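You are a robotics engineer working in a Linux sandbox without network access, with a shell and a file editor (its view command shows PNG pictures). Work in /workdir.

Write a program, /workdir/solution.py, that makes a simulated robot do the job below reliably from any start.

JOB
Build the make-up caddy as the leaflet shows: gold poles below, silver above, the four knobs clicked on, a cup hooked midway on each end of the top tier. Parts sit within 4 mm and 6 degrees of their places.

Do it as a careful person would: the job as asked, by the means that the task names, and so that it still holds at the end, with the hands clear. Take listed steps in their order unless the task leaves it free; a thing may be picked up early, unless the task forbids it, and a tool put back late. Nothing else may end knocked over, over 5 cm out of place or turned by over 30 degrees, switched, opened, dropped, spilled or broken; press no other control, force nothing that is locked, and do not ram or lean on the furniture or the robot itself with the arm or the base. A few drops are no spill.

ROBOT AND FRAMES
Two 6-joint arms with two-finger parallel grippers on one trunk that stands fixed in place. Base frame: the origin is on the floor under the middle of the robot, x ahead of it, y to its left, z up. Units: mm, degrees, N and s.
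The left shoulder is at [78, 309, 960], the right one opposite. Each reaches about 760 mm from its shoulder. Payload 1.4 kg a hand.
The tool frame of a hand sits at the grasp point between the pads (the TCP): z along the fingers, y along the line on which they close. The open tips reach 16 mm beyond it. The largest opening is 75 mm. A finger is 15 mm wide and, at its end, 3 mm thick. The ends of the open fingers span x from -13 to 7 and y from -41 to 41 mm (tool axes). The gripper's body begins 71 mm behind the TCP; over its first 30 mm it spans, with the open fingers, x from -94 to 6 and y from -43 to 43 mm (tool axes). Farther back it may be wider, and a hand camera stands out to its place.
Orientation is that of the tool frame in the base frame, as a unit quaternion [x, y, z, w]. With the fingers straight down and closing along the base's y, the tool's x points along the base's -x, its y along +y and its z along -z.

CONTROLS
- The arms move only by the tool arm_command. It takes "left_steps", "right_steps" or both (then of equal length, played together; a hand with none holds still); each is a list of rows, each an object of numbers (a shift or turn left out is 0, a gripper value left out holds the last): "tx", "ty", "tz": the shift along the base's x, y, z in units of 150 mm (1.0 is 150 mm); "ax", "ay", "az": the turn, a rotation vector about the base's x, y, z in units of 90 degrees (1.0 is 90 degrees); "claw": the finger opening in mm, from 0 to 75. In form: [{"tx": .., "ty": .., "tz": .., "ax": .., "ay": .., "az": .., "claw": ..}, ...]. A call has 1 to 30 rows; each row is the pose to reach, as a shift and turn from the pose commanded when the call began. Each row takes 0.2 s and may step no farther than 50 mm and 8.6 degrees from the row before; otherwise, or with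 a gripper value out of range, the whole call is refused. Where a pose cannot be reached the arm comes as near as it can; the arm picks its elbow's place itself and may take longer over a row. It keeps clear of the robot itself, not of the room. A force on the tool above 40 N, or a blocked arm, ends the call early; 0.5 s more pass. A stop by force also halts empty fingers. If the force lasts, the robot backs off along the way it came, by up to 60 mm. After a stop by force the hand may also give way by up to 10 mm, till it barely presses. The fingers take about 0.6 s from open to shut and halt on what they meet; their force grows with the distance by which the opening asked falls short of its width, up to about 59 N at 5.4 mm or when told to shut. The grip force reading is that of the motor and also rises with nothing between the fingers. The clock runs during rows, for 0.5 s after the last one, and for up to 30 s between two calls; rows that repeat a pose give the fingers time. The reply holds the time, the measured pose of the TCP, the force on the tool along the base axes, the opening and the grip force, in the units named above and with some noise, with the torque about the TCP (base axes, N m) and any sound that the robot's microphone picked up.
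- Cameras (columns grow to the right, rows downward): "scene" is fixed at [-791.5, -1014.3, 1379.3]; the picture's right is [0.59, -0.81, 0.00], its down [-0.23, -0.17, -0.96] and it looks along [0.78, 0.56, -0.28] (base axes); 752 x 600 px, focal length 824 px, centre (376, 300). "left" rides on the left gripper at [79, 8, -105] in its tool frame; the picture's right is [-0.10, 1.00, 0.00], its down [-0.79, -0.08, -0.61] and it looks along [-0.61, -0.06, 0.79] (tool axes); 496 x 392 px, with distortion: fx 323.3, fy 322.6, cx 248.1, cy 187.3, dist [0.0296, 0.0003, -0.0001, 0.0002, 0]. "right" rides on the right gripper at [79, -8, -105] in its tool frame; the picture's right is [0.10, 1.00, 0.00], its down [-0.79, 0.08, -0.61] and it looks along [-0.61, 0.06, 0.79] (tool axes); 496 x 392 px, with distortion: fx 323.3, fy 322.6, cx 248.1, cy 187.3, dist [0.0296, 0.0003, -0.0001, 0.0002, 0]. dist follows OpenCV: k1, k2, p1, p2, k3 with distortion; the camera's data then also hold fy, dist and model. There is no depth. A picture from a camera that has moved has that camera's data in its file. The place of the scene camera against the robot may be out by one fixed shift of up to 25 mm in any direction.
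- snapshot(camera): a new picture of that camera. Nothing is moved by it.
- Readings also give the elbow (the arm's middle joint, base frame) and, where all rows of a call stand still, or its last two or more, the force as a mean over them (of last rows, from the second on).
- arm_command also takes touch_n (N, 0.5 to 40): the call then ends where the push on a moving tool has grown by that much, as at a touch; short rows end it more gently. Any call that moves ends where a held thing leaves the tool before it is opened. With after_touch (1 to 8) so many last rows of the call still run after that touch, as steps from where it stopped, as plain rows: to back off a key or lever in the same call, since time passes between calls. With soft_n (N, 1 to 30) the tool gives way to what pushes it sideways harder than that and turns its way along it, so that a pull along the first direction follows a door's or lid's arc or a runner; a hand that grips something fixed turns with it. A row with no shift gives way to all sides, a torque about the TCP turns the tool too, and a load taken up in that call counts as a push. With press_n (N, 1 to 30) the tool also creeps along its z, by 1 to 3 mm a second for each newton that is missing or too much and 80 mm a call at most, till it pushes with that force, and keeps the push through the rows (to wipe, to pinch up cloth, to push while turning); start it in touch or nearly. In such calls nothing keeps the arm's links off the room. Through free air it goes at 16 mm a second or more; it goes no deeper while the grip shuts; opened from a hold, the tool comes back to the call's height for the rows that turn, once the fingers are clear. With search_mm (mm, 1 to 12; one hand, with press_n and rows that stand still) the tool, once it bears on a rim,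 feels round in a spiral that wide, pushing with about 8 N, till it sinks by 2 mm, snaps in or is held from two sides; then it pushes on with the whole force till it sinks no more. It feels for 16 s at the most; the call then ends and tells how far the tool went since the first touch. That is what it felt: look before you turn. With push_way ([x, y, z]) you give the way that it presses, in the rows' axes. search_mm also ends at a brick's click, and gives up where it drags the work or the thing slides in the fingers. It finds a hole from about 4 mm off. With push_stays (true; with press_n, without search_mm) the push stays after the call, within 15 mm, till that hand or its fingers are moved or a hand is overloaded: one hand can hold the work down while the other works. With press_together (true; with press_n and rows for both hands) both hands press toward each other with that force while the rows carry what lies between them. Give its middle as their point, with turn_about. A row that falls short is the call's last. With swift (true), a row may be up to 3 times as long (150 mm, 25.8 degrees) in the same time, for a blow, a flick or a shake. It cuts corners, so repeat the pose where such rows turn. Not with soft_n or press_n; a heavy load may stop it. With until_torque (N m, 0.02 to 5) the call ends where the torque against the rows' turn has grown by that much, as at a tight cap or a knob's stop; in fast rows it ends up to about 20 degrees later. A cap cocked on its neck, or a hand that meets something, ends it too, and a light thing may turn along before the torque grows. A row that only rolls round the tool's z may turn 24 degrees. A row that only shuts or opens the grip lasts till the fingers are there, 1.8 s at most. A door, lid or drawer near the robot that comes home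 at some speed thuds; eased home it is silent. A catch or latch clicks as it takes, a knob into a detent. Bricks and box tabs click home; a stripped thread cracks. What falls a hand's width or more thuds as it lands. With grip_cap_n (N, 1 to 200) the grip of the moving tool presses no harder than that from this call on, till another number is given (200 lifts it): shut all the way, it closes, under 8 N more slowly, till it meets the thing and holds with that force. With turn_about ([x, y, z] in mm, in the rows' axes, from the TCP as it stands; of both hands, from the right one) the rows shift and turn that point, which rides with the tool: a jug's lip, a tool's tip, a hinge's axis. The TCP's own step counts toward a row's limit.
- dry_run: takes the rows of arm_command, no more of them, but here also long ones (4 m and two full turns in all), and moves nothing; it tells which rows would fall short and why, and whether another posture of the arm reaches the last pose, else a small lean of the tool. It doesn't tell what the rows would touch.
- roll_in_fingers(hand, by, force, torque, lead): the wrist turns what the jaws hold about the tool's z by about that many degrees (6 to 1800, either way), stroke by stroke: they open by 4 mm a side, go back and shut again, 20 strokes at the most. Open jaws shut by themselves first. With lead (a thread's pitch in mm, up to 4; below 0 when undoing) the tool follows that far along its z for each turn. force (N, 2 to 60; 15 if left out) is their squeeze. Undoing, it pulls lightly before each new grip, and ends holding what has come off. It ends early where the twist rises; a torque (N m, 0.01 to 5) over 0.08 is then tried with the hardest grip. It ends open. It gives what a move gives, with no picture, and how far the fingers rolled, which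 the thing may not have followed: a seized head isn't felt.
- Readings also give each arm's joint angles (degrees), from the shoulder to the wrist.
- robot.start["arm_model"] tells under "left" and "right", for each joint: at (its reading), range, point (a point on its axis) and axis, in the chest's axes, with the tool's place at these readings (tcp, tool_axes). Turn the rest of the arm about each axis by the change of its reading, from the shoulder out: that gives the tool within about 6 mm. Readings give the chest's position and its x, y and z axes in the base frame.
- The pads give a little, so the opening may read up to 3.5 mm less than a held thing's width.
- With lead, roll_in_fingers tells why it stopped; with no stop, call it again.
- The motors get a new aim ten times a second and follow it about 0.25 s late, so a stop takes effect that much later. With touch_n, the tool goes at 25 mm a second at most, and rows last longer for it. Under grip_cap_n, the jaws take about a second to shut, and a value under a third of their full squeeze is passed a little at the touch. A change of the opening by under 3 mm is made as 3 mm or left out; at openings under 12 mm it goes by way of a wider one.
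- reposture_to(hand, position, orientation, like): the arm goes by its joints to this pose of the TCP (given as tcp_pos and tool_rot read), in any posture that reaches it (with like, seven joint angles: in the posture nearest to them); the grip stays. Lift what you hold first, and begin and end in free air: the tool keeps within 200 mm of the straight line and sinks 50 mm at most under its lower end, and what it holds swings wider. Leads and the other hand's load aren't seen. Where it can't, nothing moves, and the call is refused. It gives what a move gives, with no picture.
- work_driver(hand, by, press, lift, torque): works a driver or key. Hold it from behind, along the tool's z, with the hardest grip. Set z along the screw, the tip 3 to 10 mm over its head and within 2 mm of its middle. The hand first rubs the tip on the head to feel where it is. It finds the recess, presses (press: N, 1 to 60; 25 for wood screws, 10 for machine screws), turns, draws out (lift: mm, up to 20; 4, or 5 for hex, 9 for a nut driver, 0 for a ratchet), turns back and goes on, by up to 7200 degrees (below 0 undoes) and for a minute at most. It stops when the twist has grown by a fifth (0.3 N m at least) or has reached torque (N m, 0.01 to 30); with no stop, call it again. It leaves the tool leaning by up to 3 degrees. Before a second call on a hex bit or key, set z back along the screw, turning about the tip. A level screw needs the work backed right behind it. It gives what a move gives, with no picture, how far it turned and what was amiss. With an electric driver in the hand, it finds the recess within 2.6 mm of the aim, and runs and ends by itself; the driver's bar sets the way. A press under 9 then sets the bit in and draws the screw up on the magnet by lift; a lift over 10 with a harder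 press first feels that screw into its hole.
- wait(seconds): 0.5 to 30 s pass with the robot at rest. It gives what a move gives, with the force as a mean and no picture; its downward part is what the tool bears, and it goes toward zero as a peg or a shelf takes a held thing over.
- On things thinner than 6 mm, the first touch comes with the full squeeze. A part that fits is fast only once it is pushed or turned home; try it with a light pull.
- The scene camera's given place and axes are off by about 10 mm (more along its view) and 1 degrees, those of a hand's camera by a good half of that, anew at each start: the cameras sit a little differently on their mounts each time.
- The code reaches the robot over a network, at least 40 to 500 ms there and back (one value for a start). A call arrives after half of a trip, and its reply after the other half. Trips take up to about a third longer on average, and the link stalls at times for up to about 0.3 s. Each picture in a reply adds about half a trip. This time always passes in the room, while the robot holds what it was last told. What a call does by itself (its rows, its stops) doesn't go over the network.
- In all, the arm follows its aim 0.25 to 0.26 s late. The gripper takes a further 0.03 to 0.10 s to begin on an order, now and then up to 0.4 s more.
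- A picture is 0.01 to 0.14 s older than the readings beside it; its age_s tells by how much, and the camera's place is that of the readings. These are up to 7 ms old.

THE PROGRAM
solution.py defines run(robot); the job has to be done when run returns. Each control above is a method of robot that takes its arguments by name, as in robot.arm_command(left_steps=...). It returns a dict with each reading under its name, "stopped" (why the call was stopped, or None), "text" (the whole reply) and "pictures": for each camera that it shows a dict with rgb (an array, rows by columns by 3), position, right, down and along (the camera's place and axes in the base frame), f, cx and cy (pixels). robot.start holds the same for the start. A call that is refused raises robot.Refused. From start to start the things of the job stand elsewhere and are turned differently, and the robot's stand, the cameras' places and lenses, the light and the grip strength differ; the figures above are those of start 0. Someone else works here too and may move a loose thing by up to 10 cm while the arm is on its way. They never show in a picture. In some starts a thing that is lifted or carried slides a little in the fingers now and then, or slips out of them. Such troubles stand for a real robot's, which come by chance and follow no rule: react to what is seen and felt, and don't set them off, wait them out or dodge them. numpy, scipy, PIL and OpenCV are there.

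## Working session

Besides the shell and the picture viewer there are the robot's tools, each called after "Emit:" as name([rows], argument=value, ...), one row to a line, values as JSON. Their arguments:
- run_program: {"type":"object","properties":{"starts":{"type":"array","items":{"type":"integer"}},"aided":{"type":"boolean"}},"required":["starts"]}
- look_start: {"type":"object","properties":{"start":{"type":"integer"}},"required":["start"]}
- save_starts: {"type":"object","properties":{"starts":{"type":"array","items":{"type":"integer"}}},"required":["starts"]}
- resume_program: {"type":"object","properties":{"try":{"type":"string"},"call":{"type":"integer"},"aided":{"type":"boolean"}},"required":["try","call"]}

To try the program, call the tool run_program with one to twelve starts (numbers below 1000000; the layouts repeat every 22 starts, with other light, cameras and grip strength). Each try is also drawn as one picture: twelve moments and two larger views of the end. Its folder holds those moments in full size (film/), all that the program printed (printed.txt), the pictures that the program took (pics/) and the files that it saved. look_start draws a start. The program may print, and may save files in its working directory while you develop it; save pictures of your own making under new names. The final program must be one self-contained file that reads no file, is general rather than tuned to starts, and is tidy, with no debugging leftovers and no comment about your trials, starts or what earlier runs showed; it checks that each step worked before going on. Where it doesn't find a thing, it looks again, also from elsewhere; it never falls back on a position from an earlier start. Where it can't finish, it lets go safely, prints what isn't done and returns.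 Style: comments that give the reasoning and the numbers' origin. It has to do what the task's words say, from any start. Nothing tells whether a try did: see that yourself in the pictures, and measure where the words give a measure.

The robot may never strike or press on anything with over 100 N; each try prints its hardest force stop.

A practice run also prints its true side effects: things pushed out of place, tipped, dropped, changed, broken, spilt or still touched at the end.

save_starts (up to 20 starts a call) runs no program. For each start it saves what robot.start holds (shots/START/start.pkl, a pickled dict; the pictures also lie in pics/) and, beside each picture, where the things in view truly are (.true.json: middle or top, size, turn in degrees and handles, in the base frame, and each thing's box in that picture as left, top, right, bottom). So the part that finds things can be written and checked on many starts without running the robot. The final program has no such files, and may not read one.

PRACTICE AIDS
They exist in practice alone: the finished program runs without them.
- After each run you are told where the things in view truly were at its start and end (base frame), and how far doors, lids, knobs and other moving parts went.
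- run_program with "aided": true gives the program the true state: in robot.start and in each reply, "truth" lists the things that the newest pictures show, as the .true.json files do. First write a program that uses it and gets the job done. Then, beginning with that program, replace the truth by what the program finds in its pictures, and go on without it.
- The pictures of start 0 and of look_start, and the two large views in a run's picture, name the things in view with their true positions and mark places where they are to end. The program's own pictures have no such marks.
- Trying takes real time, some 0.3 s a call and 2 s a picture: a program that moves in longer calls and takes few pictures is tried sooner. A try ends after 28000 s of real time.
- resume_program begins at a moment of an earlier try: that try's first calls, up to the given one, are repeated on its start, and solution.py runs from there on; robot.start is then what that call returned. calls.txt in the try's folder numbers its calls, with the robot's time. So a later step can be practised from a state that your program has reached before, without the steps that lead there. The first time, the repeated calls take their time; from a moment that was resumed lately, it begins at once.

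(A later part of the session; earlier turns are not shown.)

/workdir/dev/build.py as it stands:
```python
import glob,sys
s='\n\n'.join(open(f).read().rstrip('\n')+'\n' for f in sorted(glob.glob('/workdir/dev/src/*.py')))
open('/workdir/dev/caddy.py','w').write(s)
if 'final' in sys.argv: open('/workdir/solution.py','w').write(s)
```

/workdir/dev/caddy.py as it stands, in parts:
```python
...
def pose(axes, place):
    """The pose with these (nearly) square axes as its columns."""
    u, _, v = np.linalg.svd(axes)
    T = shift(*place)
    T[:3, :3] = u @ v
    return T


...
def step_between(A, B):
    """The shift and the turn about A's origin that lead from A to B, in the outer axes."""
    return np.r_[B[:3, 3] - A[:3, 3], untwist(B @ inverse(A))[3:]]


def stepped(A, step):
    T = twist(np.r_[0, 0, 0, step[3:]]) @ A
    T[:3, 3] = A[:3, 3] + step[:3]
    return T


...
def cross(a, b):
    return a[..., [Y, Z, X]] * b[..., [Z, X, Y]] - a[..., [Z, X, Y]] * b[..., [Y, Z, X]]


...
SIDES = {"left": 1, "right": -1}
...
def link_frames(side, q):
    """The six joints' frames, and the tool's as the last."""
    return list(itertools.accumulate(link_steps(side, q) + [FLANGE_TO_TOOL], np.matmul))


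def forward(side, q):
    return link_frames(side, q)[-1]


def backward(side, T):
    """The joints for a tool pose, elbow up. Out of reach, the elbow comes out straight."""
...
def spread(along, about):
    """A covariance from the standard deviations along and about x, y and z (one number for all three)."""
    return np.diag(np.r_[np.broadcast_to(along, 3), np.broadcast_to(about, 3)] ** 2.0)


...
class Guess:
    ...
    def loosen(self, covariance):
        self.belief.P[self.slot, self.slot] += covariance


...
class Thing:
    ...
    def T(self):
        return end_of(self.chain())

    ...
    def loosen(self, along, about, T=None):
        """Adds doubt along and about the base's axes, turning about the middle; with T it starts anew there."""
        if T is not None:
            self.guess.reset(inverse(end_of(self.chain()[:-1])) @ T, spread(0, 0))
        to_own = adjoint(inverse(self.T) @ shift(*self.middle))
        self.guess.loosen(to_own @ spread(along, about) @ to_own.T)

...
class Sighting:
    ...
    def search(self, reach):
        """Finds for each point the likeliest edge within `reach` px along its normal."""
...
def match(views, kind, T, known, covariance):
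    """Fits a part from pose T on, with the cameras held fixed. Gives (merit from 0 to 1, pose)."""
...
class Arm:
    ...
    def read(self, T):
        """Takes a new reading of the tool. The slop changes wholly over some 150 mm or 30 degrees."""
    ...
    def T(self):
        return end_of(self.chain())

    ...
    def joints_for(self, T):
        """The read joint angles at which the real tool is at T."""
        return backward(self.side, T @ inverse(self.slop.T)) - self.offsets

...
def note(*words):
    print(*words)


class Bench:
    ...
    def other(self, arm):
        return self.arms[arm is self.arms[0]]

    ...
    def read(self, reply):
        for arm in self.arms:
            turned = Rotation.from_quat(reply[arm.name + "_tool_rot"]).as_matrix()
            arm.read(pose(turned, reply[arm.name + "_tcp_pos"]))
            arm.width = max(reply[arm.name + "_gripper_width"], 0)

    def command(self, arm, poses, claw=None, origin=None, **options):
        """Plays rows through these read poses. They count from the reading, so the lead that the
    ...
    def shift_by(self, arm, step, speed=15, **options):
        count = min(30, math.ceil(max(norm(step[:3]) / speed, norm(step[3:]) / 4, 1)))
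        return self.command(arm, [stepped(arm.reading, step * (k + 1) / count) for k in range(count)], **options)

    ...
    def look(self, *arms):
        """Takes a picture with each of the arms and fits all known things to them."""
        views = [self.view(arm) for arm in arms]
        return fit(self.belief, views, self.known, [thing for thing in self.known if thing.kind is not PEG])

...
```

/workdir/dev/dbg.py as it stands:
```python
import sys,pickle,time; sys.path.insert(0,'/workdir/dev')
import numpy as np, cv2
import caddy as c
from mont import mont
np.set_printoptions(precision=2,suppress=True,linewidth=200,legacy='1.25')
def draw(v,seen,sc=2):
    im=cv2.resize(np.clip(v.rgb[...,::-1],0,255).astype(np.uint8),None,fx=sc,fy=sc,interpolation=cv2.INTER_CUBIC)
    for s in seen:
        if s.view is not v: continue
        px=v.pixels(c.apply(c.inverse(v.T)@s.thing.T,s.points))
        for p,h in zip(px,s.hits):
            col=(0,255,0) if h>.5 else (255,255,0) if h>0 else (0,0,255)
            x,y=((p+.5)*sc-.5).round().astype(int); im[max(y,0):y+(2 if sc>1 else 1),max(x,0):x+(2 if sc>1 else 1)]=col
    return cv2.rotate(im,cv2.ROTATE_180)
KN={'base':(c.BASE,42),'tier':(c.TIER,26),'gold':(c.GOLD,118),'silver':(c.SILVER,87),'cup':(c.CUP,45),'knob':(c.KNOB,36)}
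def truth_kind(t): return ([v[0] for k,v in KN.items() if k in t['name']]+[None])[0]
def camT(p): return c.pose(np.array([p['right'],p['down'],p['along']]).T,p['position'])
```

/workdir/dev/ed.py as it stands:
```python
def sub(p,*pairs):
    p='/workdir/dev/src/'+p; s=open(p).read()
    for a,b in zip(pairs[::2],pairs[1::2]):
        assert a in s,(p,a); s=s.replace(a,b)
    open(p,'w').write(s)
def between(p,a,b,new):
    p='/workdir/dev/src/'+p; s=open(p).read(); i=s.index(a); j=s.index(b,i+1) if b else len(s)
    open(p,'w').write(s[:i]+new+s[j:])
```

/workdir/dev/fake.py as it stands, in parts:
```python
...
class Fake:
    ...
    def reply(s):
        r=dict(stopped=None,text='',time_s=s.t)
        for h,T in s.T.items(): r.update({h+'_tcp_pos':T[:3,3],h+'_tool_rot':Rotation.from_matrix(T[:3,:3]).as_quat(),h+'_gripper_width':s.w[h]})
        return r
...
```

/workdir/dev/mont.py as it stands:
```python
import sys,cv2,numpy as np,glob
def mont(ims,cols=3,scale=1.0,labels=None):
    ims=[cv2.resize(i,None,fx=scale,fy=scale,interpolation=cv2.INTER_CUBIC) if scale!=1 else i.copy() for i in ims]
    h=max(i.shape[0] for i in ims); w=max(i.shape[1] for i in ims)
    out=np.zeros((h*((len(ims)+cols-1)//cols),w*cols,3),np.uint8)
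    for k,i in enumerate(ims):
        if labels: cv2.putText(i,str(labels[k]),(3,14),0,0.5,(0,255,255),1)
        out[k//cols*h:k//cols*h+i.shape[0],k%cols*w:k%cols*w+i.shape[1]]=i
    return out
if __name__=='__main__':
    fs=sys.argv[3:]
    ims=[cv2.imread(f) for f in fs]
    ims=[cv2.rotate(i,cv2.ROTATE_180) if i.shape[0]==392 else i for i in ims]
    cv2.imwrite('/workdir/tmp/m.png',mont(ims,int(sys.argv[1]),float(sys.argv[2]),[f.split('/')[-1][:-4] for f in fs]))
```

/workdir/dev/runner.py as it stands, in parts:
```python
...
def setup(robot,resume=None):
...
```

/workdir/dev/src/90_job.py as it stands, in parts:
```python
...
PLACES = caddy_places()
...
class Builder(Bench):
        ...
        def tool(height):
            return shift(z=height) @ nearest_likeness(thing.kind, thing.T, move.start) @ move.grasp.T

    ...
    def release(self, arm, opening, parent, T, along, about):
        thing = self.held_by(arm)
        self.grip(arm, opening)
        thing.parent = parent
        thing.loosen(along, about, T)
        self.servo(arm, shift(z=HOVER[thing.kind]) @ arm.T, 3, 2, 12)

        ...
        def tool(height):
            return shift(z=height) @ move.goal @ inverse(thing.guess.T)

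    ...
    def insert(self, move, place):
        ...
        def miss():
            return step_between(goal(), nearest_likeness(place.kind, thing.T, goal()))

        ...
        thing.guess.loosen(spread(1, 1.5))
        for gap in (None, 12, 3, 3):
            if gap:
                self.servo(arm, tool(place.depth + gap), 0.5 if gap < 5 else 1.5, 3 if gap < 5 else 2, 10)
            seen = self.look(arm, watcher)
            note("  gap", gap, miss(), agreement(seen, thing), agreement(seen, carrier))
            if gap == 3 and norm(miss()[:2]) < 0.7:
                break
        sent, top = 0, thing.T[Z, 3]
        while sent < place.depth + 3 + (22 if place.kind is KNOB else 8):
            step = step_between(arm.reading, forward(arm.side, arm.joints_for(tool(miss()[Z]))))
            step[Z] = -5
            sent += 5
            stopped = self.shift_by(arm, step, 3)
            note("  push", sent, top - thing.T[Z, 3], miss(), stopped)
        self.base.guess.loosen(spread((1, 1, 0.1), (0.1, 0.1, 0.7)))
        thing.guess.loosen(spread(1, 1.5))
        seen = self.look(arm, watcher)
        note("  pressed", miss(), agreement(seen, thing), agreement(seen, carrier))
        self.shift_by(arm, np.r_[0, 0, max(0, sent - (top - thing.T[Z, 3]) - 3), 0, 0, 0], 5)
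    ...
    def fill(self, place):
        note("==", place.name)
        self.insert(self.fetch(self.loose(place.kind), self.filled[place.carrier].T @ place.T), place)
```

View /workdir/tmp/m.png

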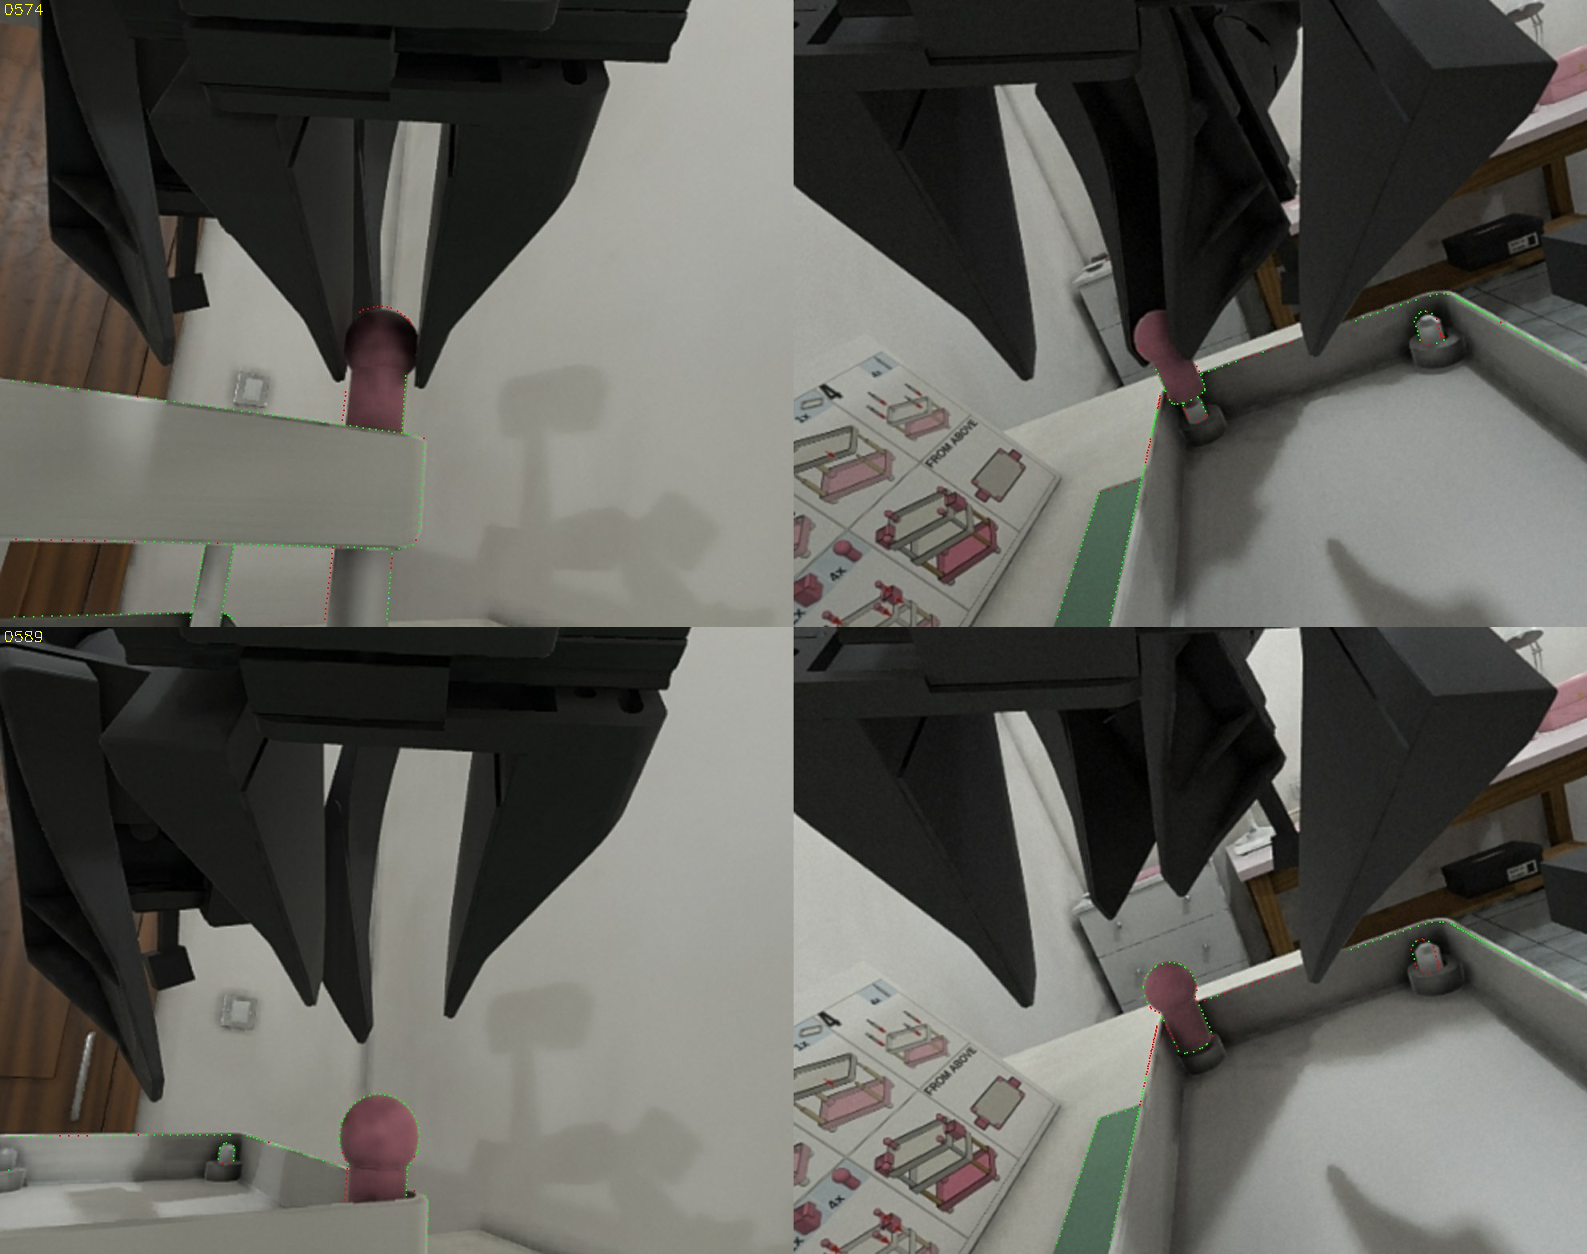

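```bash
cd /workdir; wc -l runs/009_start0/calls.txt; ls runs/009_start0/ck; 
python3 - <<'E'
import sys; sys.path.insert(0,'dev')
from ed import *
sub('90_job.py','''        sent, top = 0, thing.T[Z, 3]
''','''        sent, top = 0, thing.T[Z, 3]
        if hasattr(self, "experiment"):
            return self.experiment(move, place, miss, tool)
''')
E
python3 dev/build.py
cat > solution.py <<'E'
import sys; sys.path.insert(0,'/workdir/dev')
from runner import *
def run(robot):
    b,R=setup(robot,'/workdir/runs/009_start0/ck/uppertier_546.pkl')
    tx=open('text.log','w',buffering=1)
    def show(tag,miss,arm):
        t=R.last['text']; print(R.calls,tag,t,file=tx)
        c.note('  ',tag,miss(),R.last[arm.name+'_ft_force'],R.last['stopped'],[k for k in R.last if 'left' not in k and 'right' not in k and k not in('time_s','text','stopped','pictures','truth')],'CLICK' if 'click' in t.lower() else '')
    def exp(move,place,miss,tool):
        arm,thing,carrier=move.arm,move.thing,b.filled[place.carrier]; watcher=b.other(arm); k=int(place.name[-1])
        sent=0
        for i in range(3):
            step=c.step_between(arm.reading,c.forward(arm.side,arm.joints_for(tool(miss()[2])))); step[2]=-5
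            b.shift_by(arm,step,3); show('down',miss,arm)
        if k==1:
            for i in range(14):
                step=c.step_between(arm.reading,c.forward(arm.side,arm.joints_for(tool(miss()[2])))); step[2]=-6
                b.shift_by(arm,step,3); show('push',miss,arm); sent+=6
                if R.last[arm.name+'_ft_force'][2]>27 or 'click' in R.last['text'].lower(): break
            b.look(arm,watcher); c.note('look',miss())
            b.shift_by(arm,np.r_[0,0,sent,0,0,0],5); show('back',miss,arm)
        else:
            for f in {2:(10,15,20,25),3:(25,),4:(15,25)}[k]:
                b.command(arm,[arm.reading]*5,press_n=f,push_way=[0,0,-1],**({'soft_n':2} if k==4 else {})); show('press %d'%f,miss,arm)
                b.look(arm,watcher); c.note('look',miss())
                if 'click' in R.last['text'].lower(): break
        b.release(arm,move.grasp.opening,carrier,thing.T,1.5,2)
        b.base.guess.loosen(c.spread((1,1,0.1),(0.1,0.1,0.7)))
        seen=b.look(arm,watcher); c.note('  seated',miss(),[(t['name'],t.get('middle')) for t in R.truth if 'knob' in t['name'] or 'tier' in t['name']])
        b.filled[place.name]=thing
    b.experiment=exp
    try:
        for p in list(c.PLACES.values())[10:14]:
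            b.fill(p); R.snapshot(camera='scene')
    except Exception:
        c.note(traceback.format_exc()); print(traceback.format_exc()[-600:])
E
```

```text
823 runs/009_start0/calls.txt
cup1_787.pkl
cup2_822.pkl
knob1_589.pkl
knob2_635.pkl
knob3_677.pkl
knob4_745.pkl
silverpole1_374.pkl
silverpole2_415.pkl
silverpole3_459.pkl
silverpole4_498.pkl
uppertier_546.pkl
```

Emit:
resume_program(try="009_start0", call=546, aided=true)

```text
start 0: the program ran to its end; ended at 1250 s after 221 calls; force stops 0; side effects: none; picture: runs/010_start0/film.png
truly, at the start (base frame, mm): pink caddy base middle [559.0, -17.0, 775.0], turned 168.0 degrees; white caddy tier middle [675.0, 277.0, 767.0], turned 86.0 degrees; white caddy tier middle [636.0, -297.0, 767.0], turned 81.0 degrees; long gold pole middle [430.0, 310.0, 813.0], turned -91.0 degrees; short silver pole middle [412.0, -380.0, 797.0], turned -91.0 degrees; long gold pole middle [429.0, 258.0, 813.0], turned -91.0 degrees; short silver pole middle [414.0, -328.0, 797.0], turned -91.0 degrees; long gold pole middle [427.0, 206.0, 813.0], turned -91.0 degrees; short silver pole middle [415.0, -276.0, 797.0], turned -91.0 degrees; long gold pole middle [426.0, 154.0, 813.0], turned -91.0 degrees; short silver pole middle [416.0, -224.0, 797.0], turned -91.0 degrees; pink hanging cup middle [526.0, 196.0, 776.0], turned -162.0 degrees; pink hanging cup middle [512.0, -258.0, 776.0], turned -131.0 degrees; pink ball knob middle [476.0, 131.0, 764.0], turned 63.0 degrees; pink ball knob middle [538.0, 128.0, 764.0], turned 119.0 degrees; pink ball knob middle [526.0, -200.0, 764.0], turned -10.0 degrees
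truly, at the end (base frame, mm): pink caddy base middle [447.0, -16.0, 775.0], turned -96.0 degrees; white caddy tier middle [447.0, -16.0, 955.0], turned 84.0 degrees; white caddy tier middle [447.0, -16.0, 877.0], turned 84.0 degrees; long gold pole middle [390.0, -98.0, 833.0], turned -84.0 degrees; short silver pole middle [486.0, -108.0, 920.0], turned -111.0 degrees; long gold pole middle [486.0, -108.0, 833.0], turned -84.0 degrees; short silver pole middle [503.0, 66.0, 920.0], turned -113.0 degrees; short silver pole middle [408.0, 77.0, 919.0], turned -108.0 degrees; long gold pole middle [408.0, 77.0, 833.0], turned -107.0 degrees; short silver pole middle [390.0, -98.0, 919.0], turned -155.0 degrees; pink hanging cup middle [527.0, 195.0, 776.0], turned -162.0 degrees; pink hanging cup middle [512.0, -258.0, 776.0], turned -131.0 degrees; pink ball knob middle [470.0, 58.0, 956.0], turned -169.0 degrees; pink ball knob middle [391.0, -98.0, 974.0], turned 155.0 degrees; pink ball knob middle [416.0, 41.0, 955.0], turned 35.0 degrees; pink ball knob middle [487.0, -109.0, 974.0], turned -141.0 degrees
```

```bash
cd /workdir/runs/010_start0; grep -v "pick\|gap [N1]" log.txt | cut -c1-190; grep -A22 "^580 " text.log | head -40; grep -i -c click text.log
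```

```text
546 890 == knob 1
546 890  direct (0.79 2.21 inf 0.39) right
555 906   at [0.2 0.8 1.1 -0.0 -0.0 -0.0]
556 908   width 19.40
558 910   held (0.84 63) [0.2 -0.1 -2.5 0.2 -1.4 0.1] 19.40
558 910   watch -0.30 105 [-42.0 173.0 39.0]
573 933   gap 3 [-0.6 -0.1 12.1 -0.2 -0.1 0.0] (0.62 76) (0.81 251)
574 936    down [1.0 -0.1 6.8 -0.1 0.3 -0.0] (-0.30 0.50 0.10) None (chest position chest axes) 
575 938    down [0.2 -0.2 3.2 0.2 -0.0 -0.0] (-0.50 -0.10 -0.50) None (chest position chest axes) 
576 939    down [2.8 1.5 1.2 0.4 -0.9 0.0] (-1.30 -0.90 3.20) None (chest position chest axes) 
577 941    push [2.2 1.4 0.9 0.5 -1.8 0.0] (1.10 0.00 3.90) None (chest position chest axes) 
578 942    push [2.2 0.9 0.0 0.3 -1.2 0.0] (-1.30 -0.70 3.70) None (chest position chest axes) 
579 944    push [3.4 2.6 -0.7 0.6 -1.4 0.0] (0.30 -1.00 8.20) None (chest position chest axes) 
580 945    push [3.0 1.7 -1.6 0.7 -1.6 0.0] (-0.40 0.40 9.00) None (chest position chest axes) 
581 947    push [3.0 0.7 -2.3 0.6 -1.1 0.0] (-1.30 0.10 10.90) None (chest position chest axes) 
582 949    push [1.9 2.3 -3.6 0.4 -1.1 0.0] (0.50 -0.90 11.60) None (chest position chest axes) 
583 950    push [2.1 1.8 -5.2 0.5 -0.9 -0.0] (-1.90 -0.50 14.40) None (chest position chest axes heard) 
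584 952    push [2.7 3.0 -5.9 0.6 -1.2 0.0] (-1.60 -0.60 16.60) None (chest position chest axes) 
585 954    push [3.9 0.9 -6.6 0.6 -1.2 -0.0] (-1.90 -0.90 18.30) None (chest position chest axes) 
586 955    push [2.7 2.6 -8.3 0.5 -0.9 -0.0] (-2.10 -1.10 19.10) None (chest position chest axes) 
587 957    push [2.2 1.9 -13.7 0.4 -0.3 -0.0] (-2.60 -0.30 19.30) None (chest position chest axes) 
588 958    push [2.6 1.1 -14.5 0.7 -1.1 -0.0] (-2.10 -0.70 21.80) None (chest position chest axes) 
589 960    push [4.2 2.3 -15.4 0.7 -1.2 -0.0] (-2.50 -1.00 23.40) None (chest position chest axes) 
590 962    push [5.5 1.8 -16.1 0.6 -1.7 0.0] (-2.00 0.30 24.30) None (chest position chest axes) 
592 962 look [6.7 1.2 -16.5 0.4 -1.9 0.0]
593 968    back [-24.3 -23.6 4.8 -7.1 11.6 0.0] (2.40 1.60 -0.90) None (chest position chest axes heard) 
598 973   seated [-24.1 -23.7 4.9 -7.2 11.6 -0.0] ((white caddy tier None) (white caddy tier None) (pink ball knob None) (pink ball knob None) (pink ball knob None))
599 973 == knob 2
599 973  direct (0.45 4.73 inf) left
608 994   at [-0.6 -0.1 0.5 -0.1 -0.2 -0.0]
609 996   width 19.00
612 999   held (0.92 66) [2.1 0.2 -1.8 -0.1 -1.9 1.0] 19.00
612 999   watch -0.12 119 [-219.2 -46.3 71.6]
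627 1024   gap 3 [1.4 -2.3 14.3 -0.5 -0.8 0.0] (0.65 60) (0.44 219)
632 1029   gap 3 [0.1 -1.0 14.1 -0.1 -0.3 0.0] (0.62 62) (0.48 222)
633 1033    down [0.9 -0.4 13.8 -0.2 -0.7 0.0] (-1.00 1.20 6.90) None (chest position chest axes) 
634 1034    down [2.0 -0.4 13.3 -0.8 -0.8 0.0] (-1.10 1.20 8.80) None (chest position chest axes) 
635 1036    down [1.2 -2.8 12.8 -1.0 -1.2 0.0] (-0.10 1.70 11.20) None (chest position chest axes) 
636 1038    press 10 [1.0 -2.6 13.0 -1.0 -1.2 0.0] (-0.50 0.80 11.40) None (chest position chest axes) 
638 1038 look [1.4 -3.4 12.7 -1.2 -1.3 0.0]
639 1041    press 15 [2.2 -3.8 12.2 -1.6 -1.7 0.0] (-0.80 1.70 13.80) None (chest position chest axes) 
641 1041 look [2.2 -4.4 11.4 -1.5 -1.6 0.0]
642 1045    press 20 [5.0 -6.9 10.6 -2.7 -3.5 0.0] (-1.40 1.40 17.90) None (chest position chest axes) 
644 1045 look [5.3 -7.5 9.7 -2.6 -3.6 0.0]
645 1049    press 25 [8.3 -9.5 7.5 -3.6 -5.8 0.0] (-2.70 1.60 21.00) None (chest position chest axes) 
647 1049 look [9.0 -10.4 6.7 -3.7 -5.9 0.0]
652 1056   seated [8.3 -10.7 6.7 -3.8 -5.6 0.0] ((white caddy tier None) (white caddy tier None) (pink ball knob None) (pink ball knob None) (pink ball knob None))
653 1056 == knob 3
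653 1056  direct (2.57 inf) right
660 1073   at [0.0 -0.4 0.2 0.1 0.1 -0.0]
661 1075   width 19.00
664 1078   held (0.97 29) [-0.2 -0.1 0.4 0.0 0.5 0.3] 19.00
664 1078   watch -2.33 3 [9.8 247.0 63.0]
680 1112   gap 3 [1.3 0.0 13.5 -0.1 -0.6 0.0] (0.77 48) (0.45 195)
685 1118   gap 3 [0.4 0.1 13.5 0.1 -0.6 0.0] (0.79 47) (0.49 190)
686 1121    down [2.2 -0.2 12.8 0.2 -1.0 0.0] (-0.40 1.90 5.30) None (chest position chest axes) 
687 1122    down [1.3 0.3 11.8 -0.0 -0.8 0.0] (-0.70 -1.20 4.50) None (chest position chest axes) 
688 1124    down [1.9 -0.2 10.9 -0.1 -0.7 0.0] (-1.30 0.10 6.90) None (chest position chest axes) 
689 1126    press 25 [9.7 -1.9 9.1 -0.9 -6.9 0.0] (-2.00 0.30 15.60) None (chest position chest axes) 
691 1126 look [10.2 -2.7 8.9 -0.9 -7.0 0.0]
696 1134   seated [9.3 -2.7 8.8 -0.9 -6.7 0.0] ((white caddy tier None) (white caddy tier None) (pink ball knob None) (pink ball knob None) (pink ball knob None))
697 1134 == knob 4
697 1134  direct (inf) left
697 1134  detour 3.26 left [561.7 310.8 759.9]
706 1158   at [2.2 -0.7 -1.7 -0.1 -0.5 -0.2]
707 1160   width 19.00
710 1163   held (0.71 69) [1.3 -0.4 1.3 -0.1 -2.7 -1.4] 19.00
716 1173   down [-1.8 -0.6 -1.5 -0.0 0.0 0.3]
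720 1178   rests (0.51 81) [-2.4 0.7 0.1 -0.0 0.0 -0.7]
720 1178  direct (0.42) left
728 1190   at [0.4 -0.9 0.4 -0.2 -0.0 0.2]
729 1192   width 19.40
732 1194   held (0.92 65) [1.3 0.0 -0.5 -0.1 -1.7 -0.1] 19.40
732 1194   watch -0.27 17 [-68.4 -229.1 47.4]
747 1222   gap 3 [-0.6 -1.9 12.3 -0.5 -0.2 0.0] (0.62 52) (0.86 193)
752 1228   gap 3 [0.1 -1.8 12.3 -0.6 -0.6 0.0] (0.60 52) (0.84 194)
753 1231    down [1.0 -0.1 12.0 -0.3 -0.5 0.0] (-0.10 0.70 3.10) None (chest position chest axes) 
754 1232    down [2.4 -1.6 11.9 -0.9 -0.6 0.0] (-1.30 2.10 4.00) None (chest position chest axes) 
755 1234    down [-0.6 1.9 0.9 1.0 0.5 -0.0] (-0.30 -0.70 2.90) None (chest position chest axes) 
756 1236    press 15 [6.1 -6.4 -2.4 -2.7 -1.8 0.0] (-0.80 1.50 8.40) None (chest position chest axes) 
758 1236 look [6.2 -6.2 -2.7 -2.9 -1.9 0.0]
759 1240    press 25 [14.7 -10.8 -5.2 -6.3 -5.3 0.0] (-2.60 2.50 15.40) None (chest position chest axes) 
761 1240 look [14.3 -12.7 -5.4 -6.4 -5.3 0.0]
766 1247   seated [13.9 -12.8 -5.3 -6.5 -5.2 0.1] ((white caddy tier None) (white caddy tier None) (pink ball knob None) (pink ball knob None) (pink ball knob None) (pink ball knob None))
580 push time_s: 945.4
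left_tcp_pos: [469.6, -57.9, 1001.8]
left_tool_rot: [0.582, 0.691, -0.153, 0.401]
left_ft_force: [-0.5, 0.6, -1.5]
left_wrist_torque: [0.0, 0.01, 0.02]
left_gripper_width: 74.9
left_grasp_force: 0.0
left_joint angles: [38.4, 25.9, 0.0, 80.0, 25.5, 72.7, -33.9]
left_elbow: [165.9, 216.2, 1196.9]
right_tcp_pos: [474.8, -104.7, 995.1]
right_tool_rot: [-0.378, 0.688, 0.299, 0.542]
right_ft_force: [-0.4, 0.4, 9.0]
right_wrist_torque: [0.08, 0.03, 0.02]
right_gripper_width: 19.4
right_grasp_force: 59.1
right_joint angles: [11.4, 6.4, 0.0, 126.1, -23.4, 45.3, -13.6]
right_elbow: [109.1, -290.0, 1222.0]
right joints allow a turn about the tool's z of: [130.0, -100.0]
chest position: [0.1, 0.0, 960.1]
chest axes: [[1.0, 0.0, 0.0002], [0.0, 1.0, 0.0], [-0.0002, 0.0, 1.0]]
581 push time_s: 947.1
left_tcp_pos: [469.6, -57.9, 1001.8]
left_tool_rot: [0.582, 0.691, -0.153, 0.401]
0
```

```bash
cd /workdir/runs/010_start0; grep -n -i heard text.log; grep -i heard calls.log | cut -c1-250; grep -E "^(57[4-9]|58[0-9]|59[0-6]) " calls.log | cut -c1-150;  python3 /workdir/dev/mont.py 1 0.6 ov/0592.jpg ov/0598.jpg ov/0632.jpg
```

```text
201:heard: snap
362:heard: pop
583 950.3 arm_command right 3 [-1.2 -2.1 -6.0 -0.4 1.1 -0.6]   [474.3, -104.5, 991.5] F [-1.9, -0.5, 14.4] w 19.4 59.2  ['heard: snap']
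593 968.2 arm_command right 17 [0.0 0.0 84.0 0.0 0.0 0.0]   [456.1, -125.8, 1001.2] F [2.4, 1.6, -0.9] w 19.4 58.9  ['heard: pop']
574 936.2 arm_command right 2 [0.6 -0.1 -5.0 0.2 0.1 0.2]   [474.0, -106.0, 1003.6] F [-0.3, 0.5, 0.1] w 19.4 59.0  
575 937.6 arm_command right 2 [-1.1 0.0 -5.0 0.0 -0.3 0.3]   [473.1, -106.3, 999.9] F [-0.5, -0.1, -0.5] w 19.4 59.1  
576 939.0 arm_command right 2 [-0.2 0.3 -5.0 -0.2 0.0 -0.1]   [475.1, -104.7, 997.9] F [-1.3, -0.9, 3.2] w 19.4 58.8  
577 940.6 arm_command right 3 [-2.2 -1.3 -6.0 -0.4 0.9 -0.3]   [473.9, -104.9, 997.7] F [1.1, 0.0, 3.9] w 19.4 59.0  
578 942.2 arm_command right 3 [-1.0 -1.1 -6.0 -0.5 1.8 -0.3]   [474.4, -105.3, 996.7] F [-1.3, -0.7, 3.7] w 19.4 59.2  
579 943.8 arm_command right 3 [-1.5 -0.7 -6.0 -0.2 1.2 -0.6]   [475.3, -103.7, 996.0] F [0.3, -1.0, 8.2] w 19.4 59.0  
580 945.4 arm_command right 3 [-2.4 -2.3 -6.0 -0.5 1.4 -0.6]   [474.8, -104.7, 995.1] F [-0.4, 0.4, 9.0] w 19.4 59.1  
581 947.1 arm_command right 3 [-1.9 -1.3 -6.0 -0.7 1.6 -0.3]   [475.1, -105.6, 994.4] F [-1.3, 0.1, 10.9] w 19.4 59.4  
582 948.7 arm_command right 3 [-2.2 -0.4 -6.0 -0.6 1.1 -0.4]   [474.1, -103.9, 993.1] F [0.5, -0.9, 11.6] w 19.4 59.2  
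583 950.3 arm_command right 3 [-1.2 -2.1 -6.0 -0.4 1.1 -0.6]   [474.3, -104.5, 991.5] F [-1.9, -0.5, 14.4] w 19.4 59.2  ['heard: snap']
584 951.9 arm_command right 3 [-1.4 -1.5 -6.0 -0.5 0.9 -0.3]   [474.7, -103.3, 990.8] F [-1.6, -0.6, 16.6] w 19.4 58.5  
585 953.5 arm_command right 3 [-1.8 -2.7 -6.0 -0.6 1.2 -0.4]   [476.0, -105.4, 990.1] F [-1.9, -0.9, 18.3] w 19.4 58.8  
586 955.2 arm_command right 3 [-3.1 -0.6 -6.0 -0.6 1.2 -0.1]   [474.9, -103.6, 988.4] F [-2.1, -1.1, 19.1] w 19.4 58.7  
587 956.8 arm_command right 3 [-2.0 -2.4 -6.0 -0.5 0.9 -0.3]   [474.9, -104.3, 983.0] F [-2.6, -0.3, 19.3] w 19.4 59.2  
588 958.4 arm_command right 3 [-1.9 -1.7 -6.0 -0.4 0.3 -0.3]   [474.7, -105.2, 982.2] F [-2.1, -0.7, 21.8] w 19.4 59.5  
589 960.0 arm_command right 3 [-1.7 -0.8 -6.0 -0.7 1.1 -0.0]   [476.2, -104.0, 981.4] F [-2.5, -1.0, 23.4] w 19.4 58.6  
590 961.8 arm_command right 3 [-3.2 -2.0 -6.0 -0.8 1.2 0.0]   [477.3, -104.4, 980.7] F [-2.0, 0.3, 24.3] w 19.4 58.9  
593 968.2 arm_command right 17 [0.0 0.0 84.0 0.0 0.0 0.0]   [456.1, -125.8, 1001.2] F [2.4, 1.6, -0.9] w 19.4 58.9  ['heard: pop']
594 970.0 arm_command right 3 [0.0 0.0 0.0 0.0 0.0 0.0] 35.0 {'grip_cap_n': 200} [447.1, -126.8, 994.8] F [0.6, 0.0, 0.4] w 35.3 0.1  
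595 971.9 arm_command right 4 [-0.6 -0.1 45.0 -0.0 -0.0 0.0]   [445.3, -126.6, 1036.7] F [-0.3, -0.5, -0.9] w 35.3 0.1  
596 973.2 arm_command right 1 [1.1 -0.4 3.1 0.0 -0.4 0.0]   [446.0, -127.0, 1040.1] F [-0.5, 0.7, 0.0] w 35.3 0.1  
```

View /workdir/tmp/m.png

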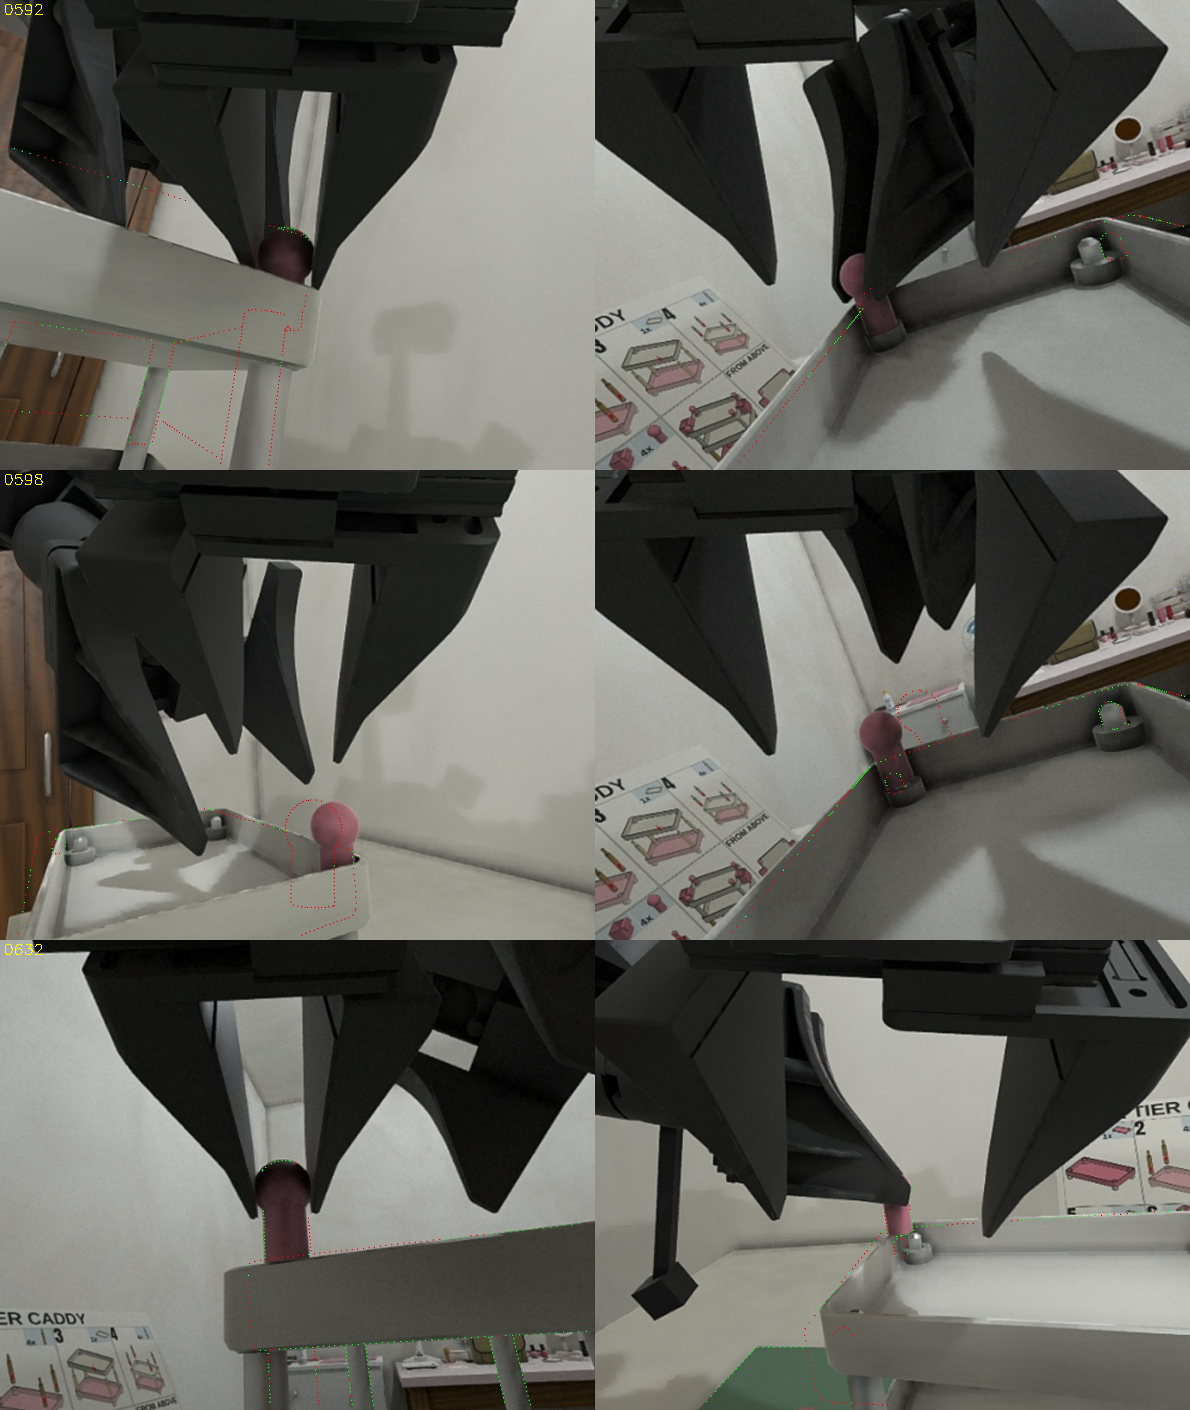

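```bash
cd /workdir
cat > dev/t9.py <<'E'
import re,ast
from dbg import *
from scipy.spatial.transform import Rotation
run='/workdir/runs/010_start0/'
tx=open(run+'text.log').read()
blocks={int(m.group(1)):m.group(2) for m in re.finditer(r'^(\d+) [a-z]+[ 0-9]* time_s(.*?)chest axes',tx,re.S|re.M)}
steps={}
for l in open(run+'calls.log'):
    m=re.match(r'(\d+) \S+ arm_command (\w+) \d+ \[(.*?)\]',l)
    if m: steps[int(m.group(1))]=(m.group(2),np.array(m.group(3).split(),float))
def get(k,h,n): return np.array(ast.literal_eval(re.search(h+'_'+n+r': (\[.*?\])',blocks[k]).group(1)))
for seq in (range(574,591),range(633,636),range(686,689),range(753,756)):
    h=steps[seq[0]][0]; side=c.SIDES[h]; C=None
    for k in seq:
        T=c.pose(Rotation.from_quat(get(k,h,'tool_rot')).as_matrix(),get(k,h,'tcp_pos'))
        C=T if C is None else c.stepped(C,steps[k][1])
        q=c.backward(side,T); fr=c.link_frames(side,q); F=get(k,h,'ft_force'); M=get(k,h,'wrist_torque')
        tau=np.array([f[:3,a]@(np.cross((T[:3,3]-f[:3,3])/1000,F)+M) for f,a in zip(fr,c.JOINT_AXES)])
        dq=np.radians(q-c.backward(side,C))
        print(k,F,'tau',tau,'dq',np.degrees(dq),'k',(tau/(dq+1e-9)).round(0))
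E
cd dev; python3 t9.py; grep -E "^(53[3-9]|54[0-4]) " ../runs/009_start0/calls.log | cut -c1-150
```

```text
574 [-0.3  0.5  0.1] tau [ 0.27 -0.05  0.    0.    0.08  0.01] dq [0. 0. 0. 0. 0. 0.] k [ 2.65e+08 -5.28e+07  7.64e+05  2.86e+06  7.84e+07  5.81e+06]
575 [-0.5 -0.1 -0.5] tau [ 0.06  0.21  0.33  0.16  0.02 -0.01] dq [-0.12 -0.05 -0.08 -0.09  0.23 -0.2 ] k [ -26. -242. -250. -106.    6.    2.]
576 [-1.3 -0.9  3.2] tau [-0.14 -1.39 -0.91 -0.37  0.17 -0.05] dq [-0.13  0.22 -0.27 -1.22  0.59 -0.37] k [  62. -361.  195.   17.   16.    8.]
577 [1.1 0.  3.9] tau [-0.19 -1.58 -1.76 -0.76  0.03  0.  ] dq [-0.11 -0.15  0.16 -3.16  0.91 -0.41] k [ 100.  610. -612.   14.    2.   -0.]
578 [-1.3 -0.7  3.7] tau [-0.03 -1.57 -1.1  -0.44  0.26 -0.11] dq [-0.23 -0.3  -0.14 -3.62  1.6   0.01] k [   7.  298.  439.    7.    9. -527.]
579 [ 0.3 -1.   8.2] tau [-0.42 -3.44 -3.21 -1.38  0.2   0.02] dq [-0.16 -0.2  -0.42 -4.91  2.14  0.05] k [156. 992. 443.  16.   5.  22.]
580 [-0.4  0.4  9. ] tau [ 0.26 -3.82 -3.48 -1.52  0.46 -0.09] dq [-0.19 -0.34 -0.11 -6.89  2.62 -0.12] k [ -79.  649. 1855.   13.   10.   42.]
581 [-1.3  0.1 10.9] tau [ 0.27 -4.63 -3.98 -1.71  0.58 -0.12] dq [-0.39 -0.54 -0.23 -7.82  3.24 -0.17] k [-41. 494. 980.  13.  10.  40.]
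582 [ 0.5 -0.9 11.6] tau [-0.43 -4.87 -4.6  -2.    0.34 -0.04] dq [-0.32 -0.7  -0.38 -8.56  3.82 -0.03] k [ 76. 397. 701.  13.   5.  85.]
583 [-1.9 -0.5 14.4] tau [ 0.17 -6.13 -5.17 -2.24  0.75 -0.14] dq [-0.3  -0.9  -0.36 -9.55  4.21 -0.22] k [-33. 392. 817.  13.  10.  37.]
584 [-1.6 -0.6 16.6] tau [ 0.1  -6.99 -6.02 -2.58  0.81 -0.21] dq [ -0.13  -1.04  -0.53 -10.58   4.59  -0.38] k [-41. 386. 654.  14.  10.  32.]
585 [-1.9 -0.9 18.3] tau [ 0.01 -7.81 -6.67 -2.92  0.87 -0.19] dq [ -0.27  -1.19  -0.59 -11.85   5.    -0.67] k [ -1. 375. 648.  14.  10.  16.]
586 [-2.1 -1.1 19.1] tau [ 0.02 -8.15 -6.91 -3.02  0.97 -0.21] dq [ -0.13  -1.36  -0.68 -12.76   5.26  -0.85] k [ -7. 344. 586.  14.  11.  14.]
587 [-2.6 -0.3 19.3] tau [ 0.4  -8.22 -6.84 -2.98  1.13 -0.29] dq [ -0.09  -1.05  -0.95 -13.15   5.67  -0.94] k [-268.  449.  414.   13.   11.   18.]
588 [-2.1 -0.7 21.8] tau [ 0.2  -9.16 -7.8  -3.41  1.12 -0.29] dq [ -0.16  -1.35  -0.7  -14.68   5.98  -1.38] k [-73. 390. 641.  13.  11.  12.]
589 [-2.5 -1.  23.4] tau [ 0.08 -9.87 -8.29 -3.63  1.15 -0.38] dq [ -0.09  -1.51  -0.68 -16.17   6.16  -1.91] k [-52. 374. 697.  13.  11.  11.]
590 [-2.   0.3 24.3] tau [  0.6  -10.31  -8.86  -3.93   1.32  -0.35] dq [ -0.13  -1.59  -0.66 -17.96   6.52  -2.14] k [-269.  373.  765.   13.   12.    9.]
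633 [-1.   1.2  6.9] tau [ 0.31 -3.07 -2.17 -0.62 -0.55  0.06] dq [0. 0. 0. 0. 0. 0.] k [ 3.07e+08 -3.07e+09 -2.17e+09 -6.24e+08 -5.54e+08  5.92e+07]
634 [-1.1  1.2  8.8] tau [ 0.28 -3.91 -2.81 -0.83 -0.72  0.07] dq [ 0.24 -0.01 -0.2  -0.95 -0.87  0.3 ] k [   66. 36074.   825.    50.    47.    14.]
635 [-0.1  1.7 11.2] tau [ 0.68 -4.95 -3.86 -1.24 -0.79  0.04] dq [ 0.2  -0.22  0.28 -3.15 -1.73  0.89] k [ 197. 1264. -800.   23.   26.    3.]
686 [-0.4  1.9  5.3] tau [ 0.81 -2.4  -1.77 -0.41 -0.7   0.07] dq [0. 0. 0. 0. 0. 0.] k [ 8.13e+08 -2.40e+09 -1.77e+09 -4.08e+08 -7.02e+08  7.10e+07]
687 [-0.7 -1.2  4.5] tau [-0.08 -2.13 -1.05  0.06 -0.74 -0.03] dq [ 0.03  0.12 -0.61  0.37 -0.78 -0.16] k [ -162. -1042.    99.    10.    54.    11.]
688 [-1.3  0.1  6.9] tau [ 0.52 -3.19 -1.88 -0.15 -1.01 -0.02] dq [-0.05  0.02 -0.93  0.44 -1.44 -0.02] k [ -561. -8273.   115.   -19.    40.    47.]
753 [-0.1  0.7  3.1] tau [ 0.18 -1.55 -1.15 -0.46  0.22 -0.02] dq [0. 0. 0. 0. 0. 0.] k [ 1.76e+08 -1.55e+09 -1.15e+09 -4.62e+08  2.18e+08 -2.04e+07]
754 [-1.3  2.1  4. ] tau [ 0.18 -2.04 -1.11 -0.36  0.35 -0.02] dq [ 0.07 -0.07 -0.32 -0.59  0.32  0.07] k [ 153. 1680.  197.   35.   63.  -16.]
755 [-0.3 -0.7  2.9] tau [-0.33 -1.37 -1.27 -0.54  0.05 -0.01] dq [ 0.11  0.36 -0.22 -0.05  0.26  0.05] k [-167. -221.  329.  626.   10.   -9.]
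533 872.6 arm_command left 2 [-0.1 1.7 -5.0 -0.0 0.0 0.2]   [446.3, 85.4, 988.5] F [0.2, 0.1, 0.0] w 2.7 59.4  
534 874.1 arm_command left 2 [0.5 -1.0 -5.0 -0.2 -0.3 -0.2]   [446.1, 84.7, 982.5] F [1.0, 0.6, -1.8] w 2.7 58.8  
535 875.5 arm_command left 2 [0.7 -0.3 -5.0 -0.1 0.1 -0.2]   [446.9, 84.7, 977.6] F [-1.5, 0.3, -1.1] w 2.7 59.1  
536 876.9 arm_command left 2 [-0.1 -0.3 -5.0 -0.1 0.1 -0.2]   [447.4, 84.9, 972.9] F [-1.2, 1.2, -2.5] w 2.7 58.8  
537 878.3 arm_command left 2 [-0.6 -0.5 -5.0 0.2 0.1 -0.1]   [447.2, 84.7, 968.2] F [-0.6, 0.1, -0.2] w 2.7 58.9  
538 879.7 arm_command left 2 [-0.5 -0.3 -5.0 0.0 0.1 -0.1]   [450.7, 81.5, 969.4] F [0.3, 0.1, 5.3] w 2.7 59.0  
539 881.4 arm_command left 3 [-4.0 2.9 -5.0 1.0 1.3 -0.1]   [450.2, 82.7, 967.8] F [0.1, 0.1, 6.3] w 2.7 59.1  
542 885.6 arm_command left 2 [0.0 0.0 9.7 0.0 0.0 0.0]   [446.0, 85.3, 969.0] F [-1.5, 0.3, -1.4] w 2.7 59.2  
543 887.4 arm_command left 3 [0.0 0.0 0.0 0.0 0.0 0.0] 22.0 {'grip_cap_n': 200} [446.6, 84.8, 970.8] F [-1.1, 0.1, -1.5] w 21.7 0.1  
544 889.3 arm_command left 4 [0.1 -0.0 45.0 0.0 -0.0 -0.0]   [447.3, 83.8, 1015.1] F [0.0, -0.6, -1.2] w 21.7 0.1  
```

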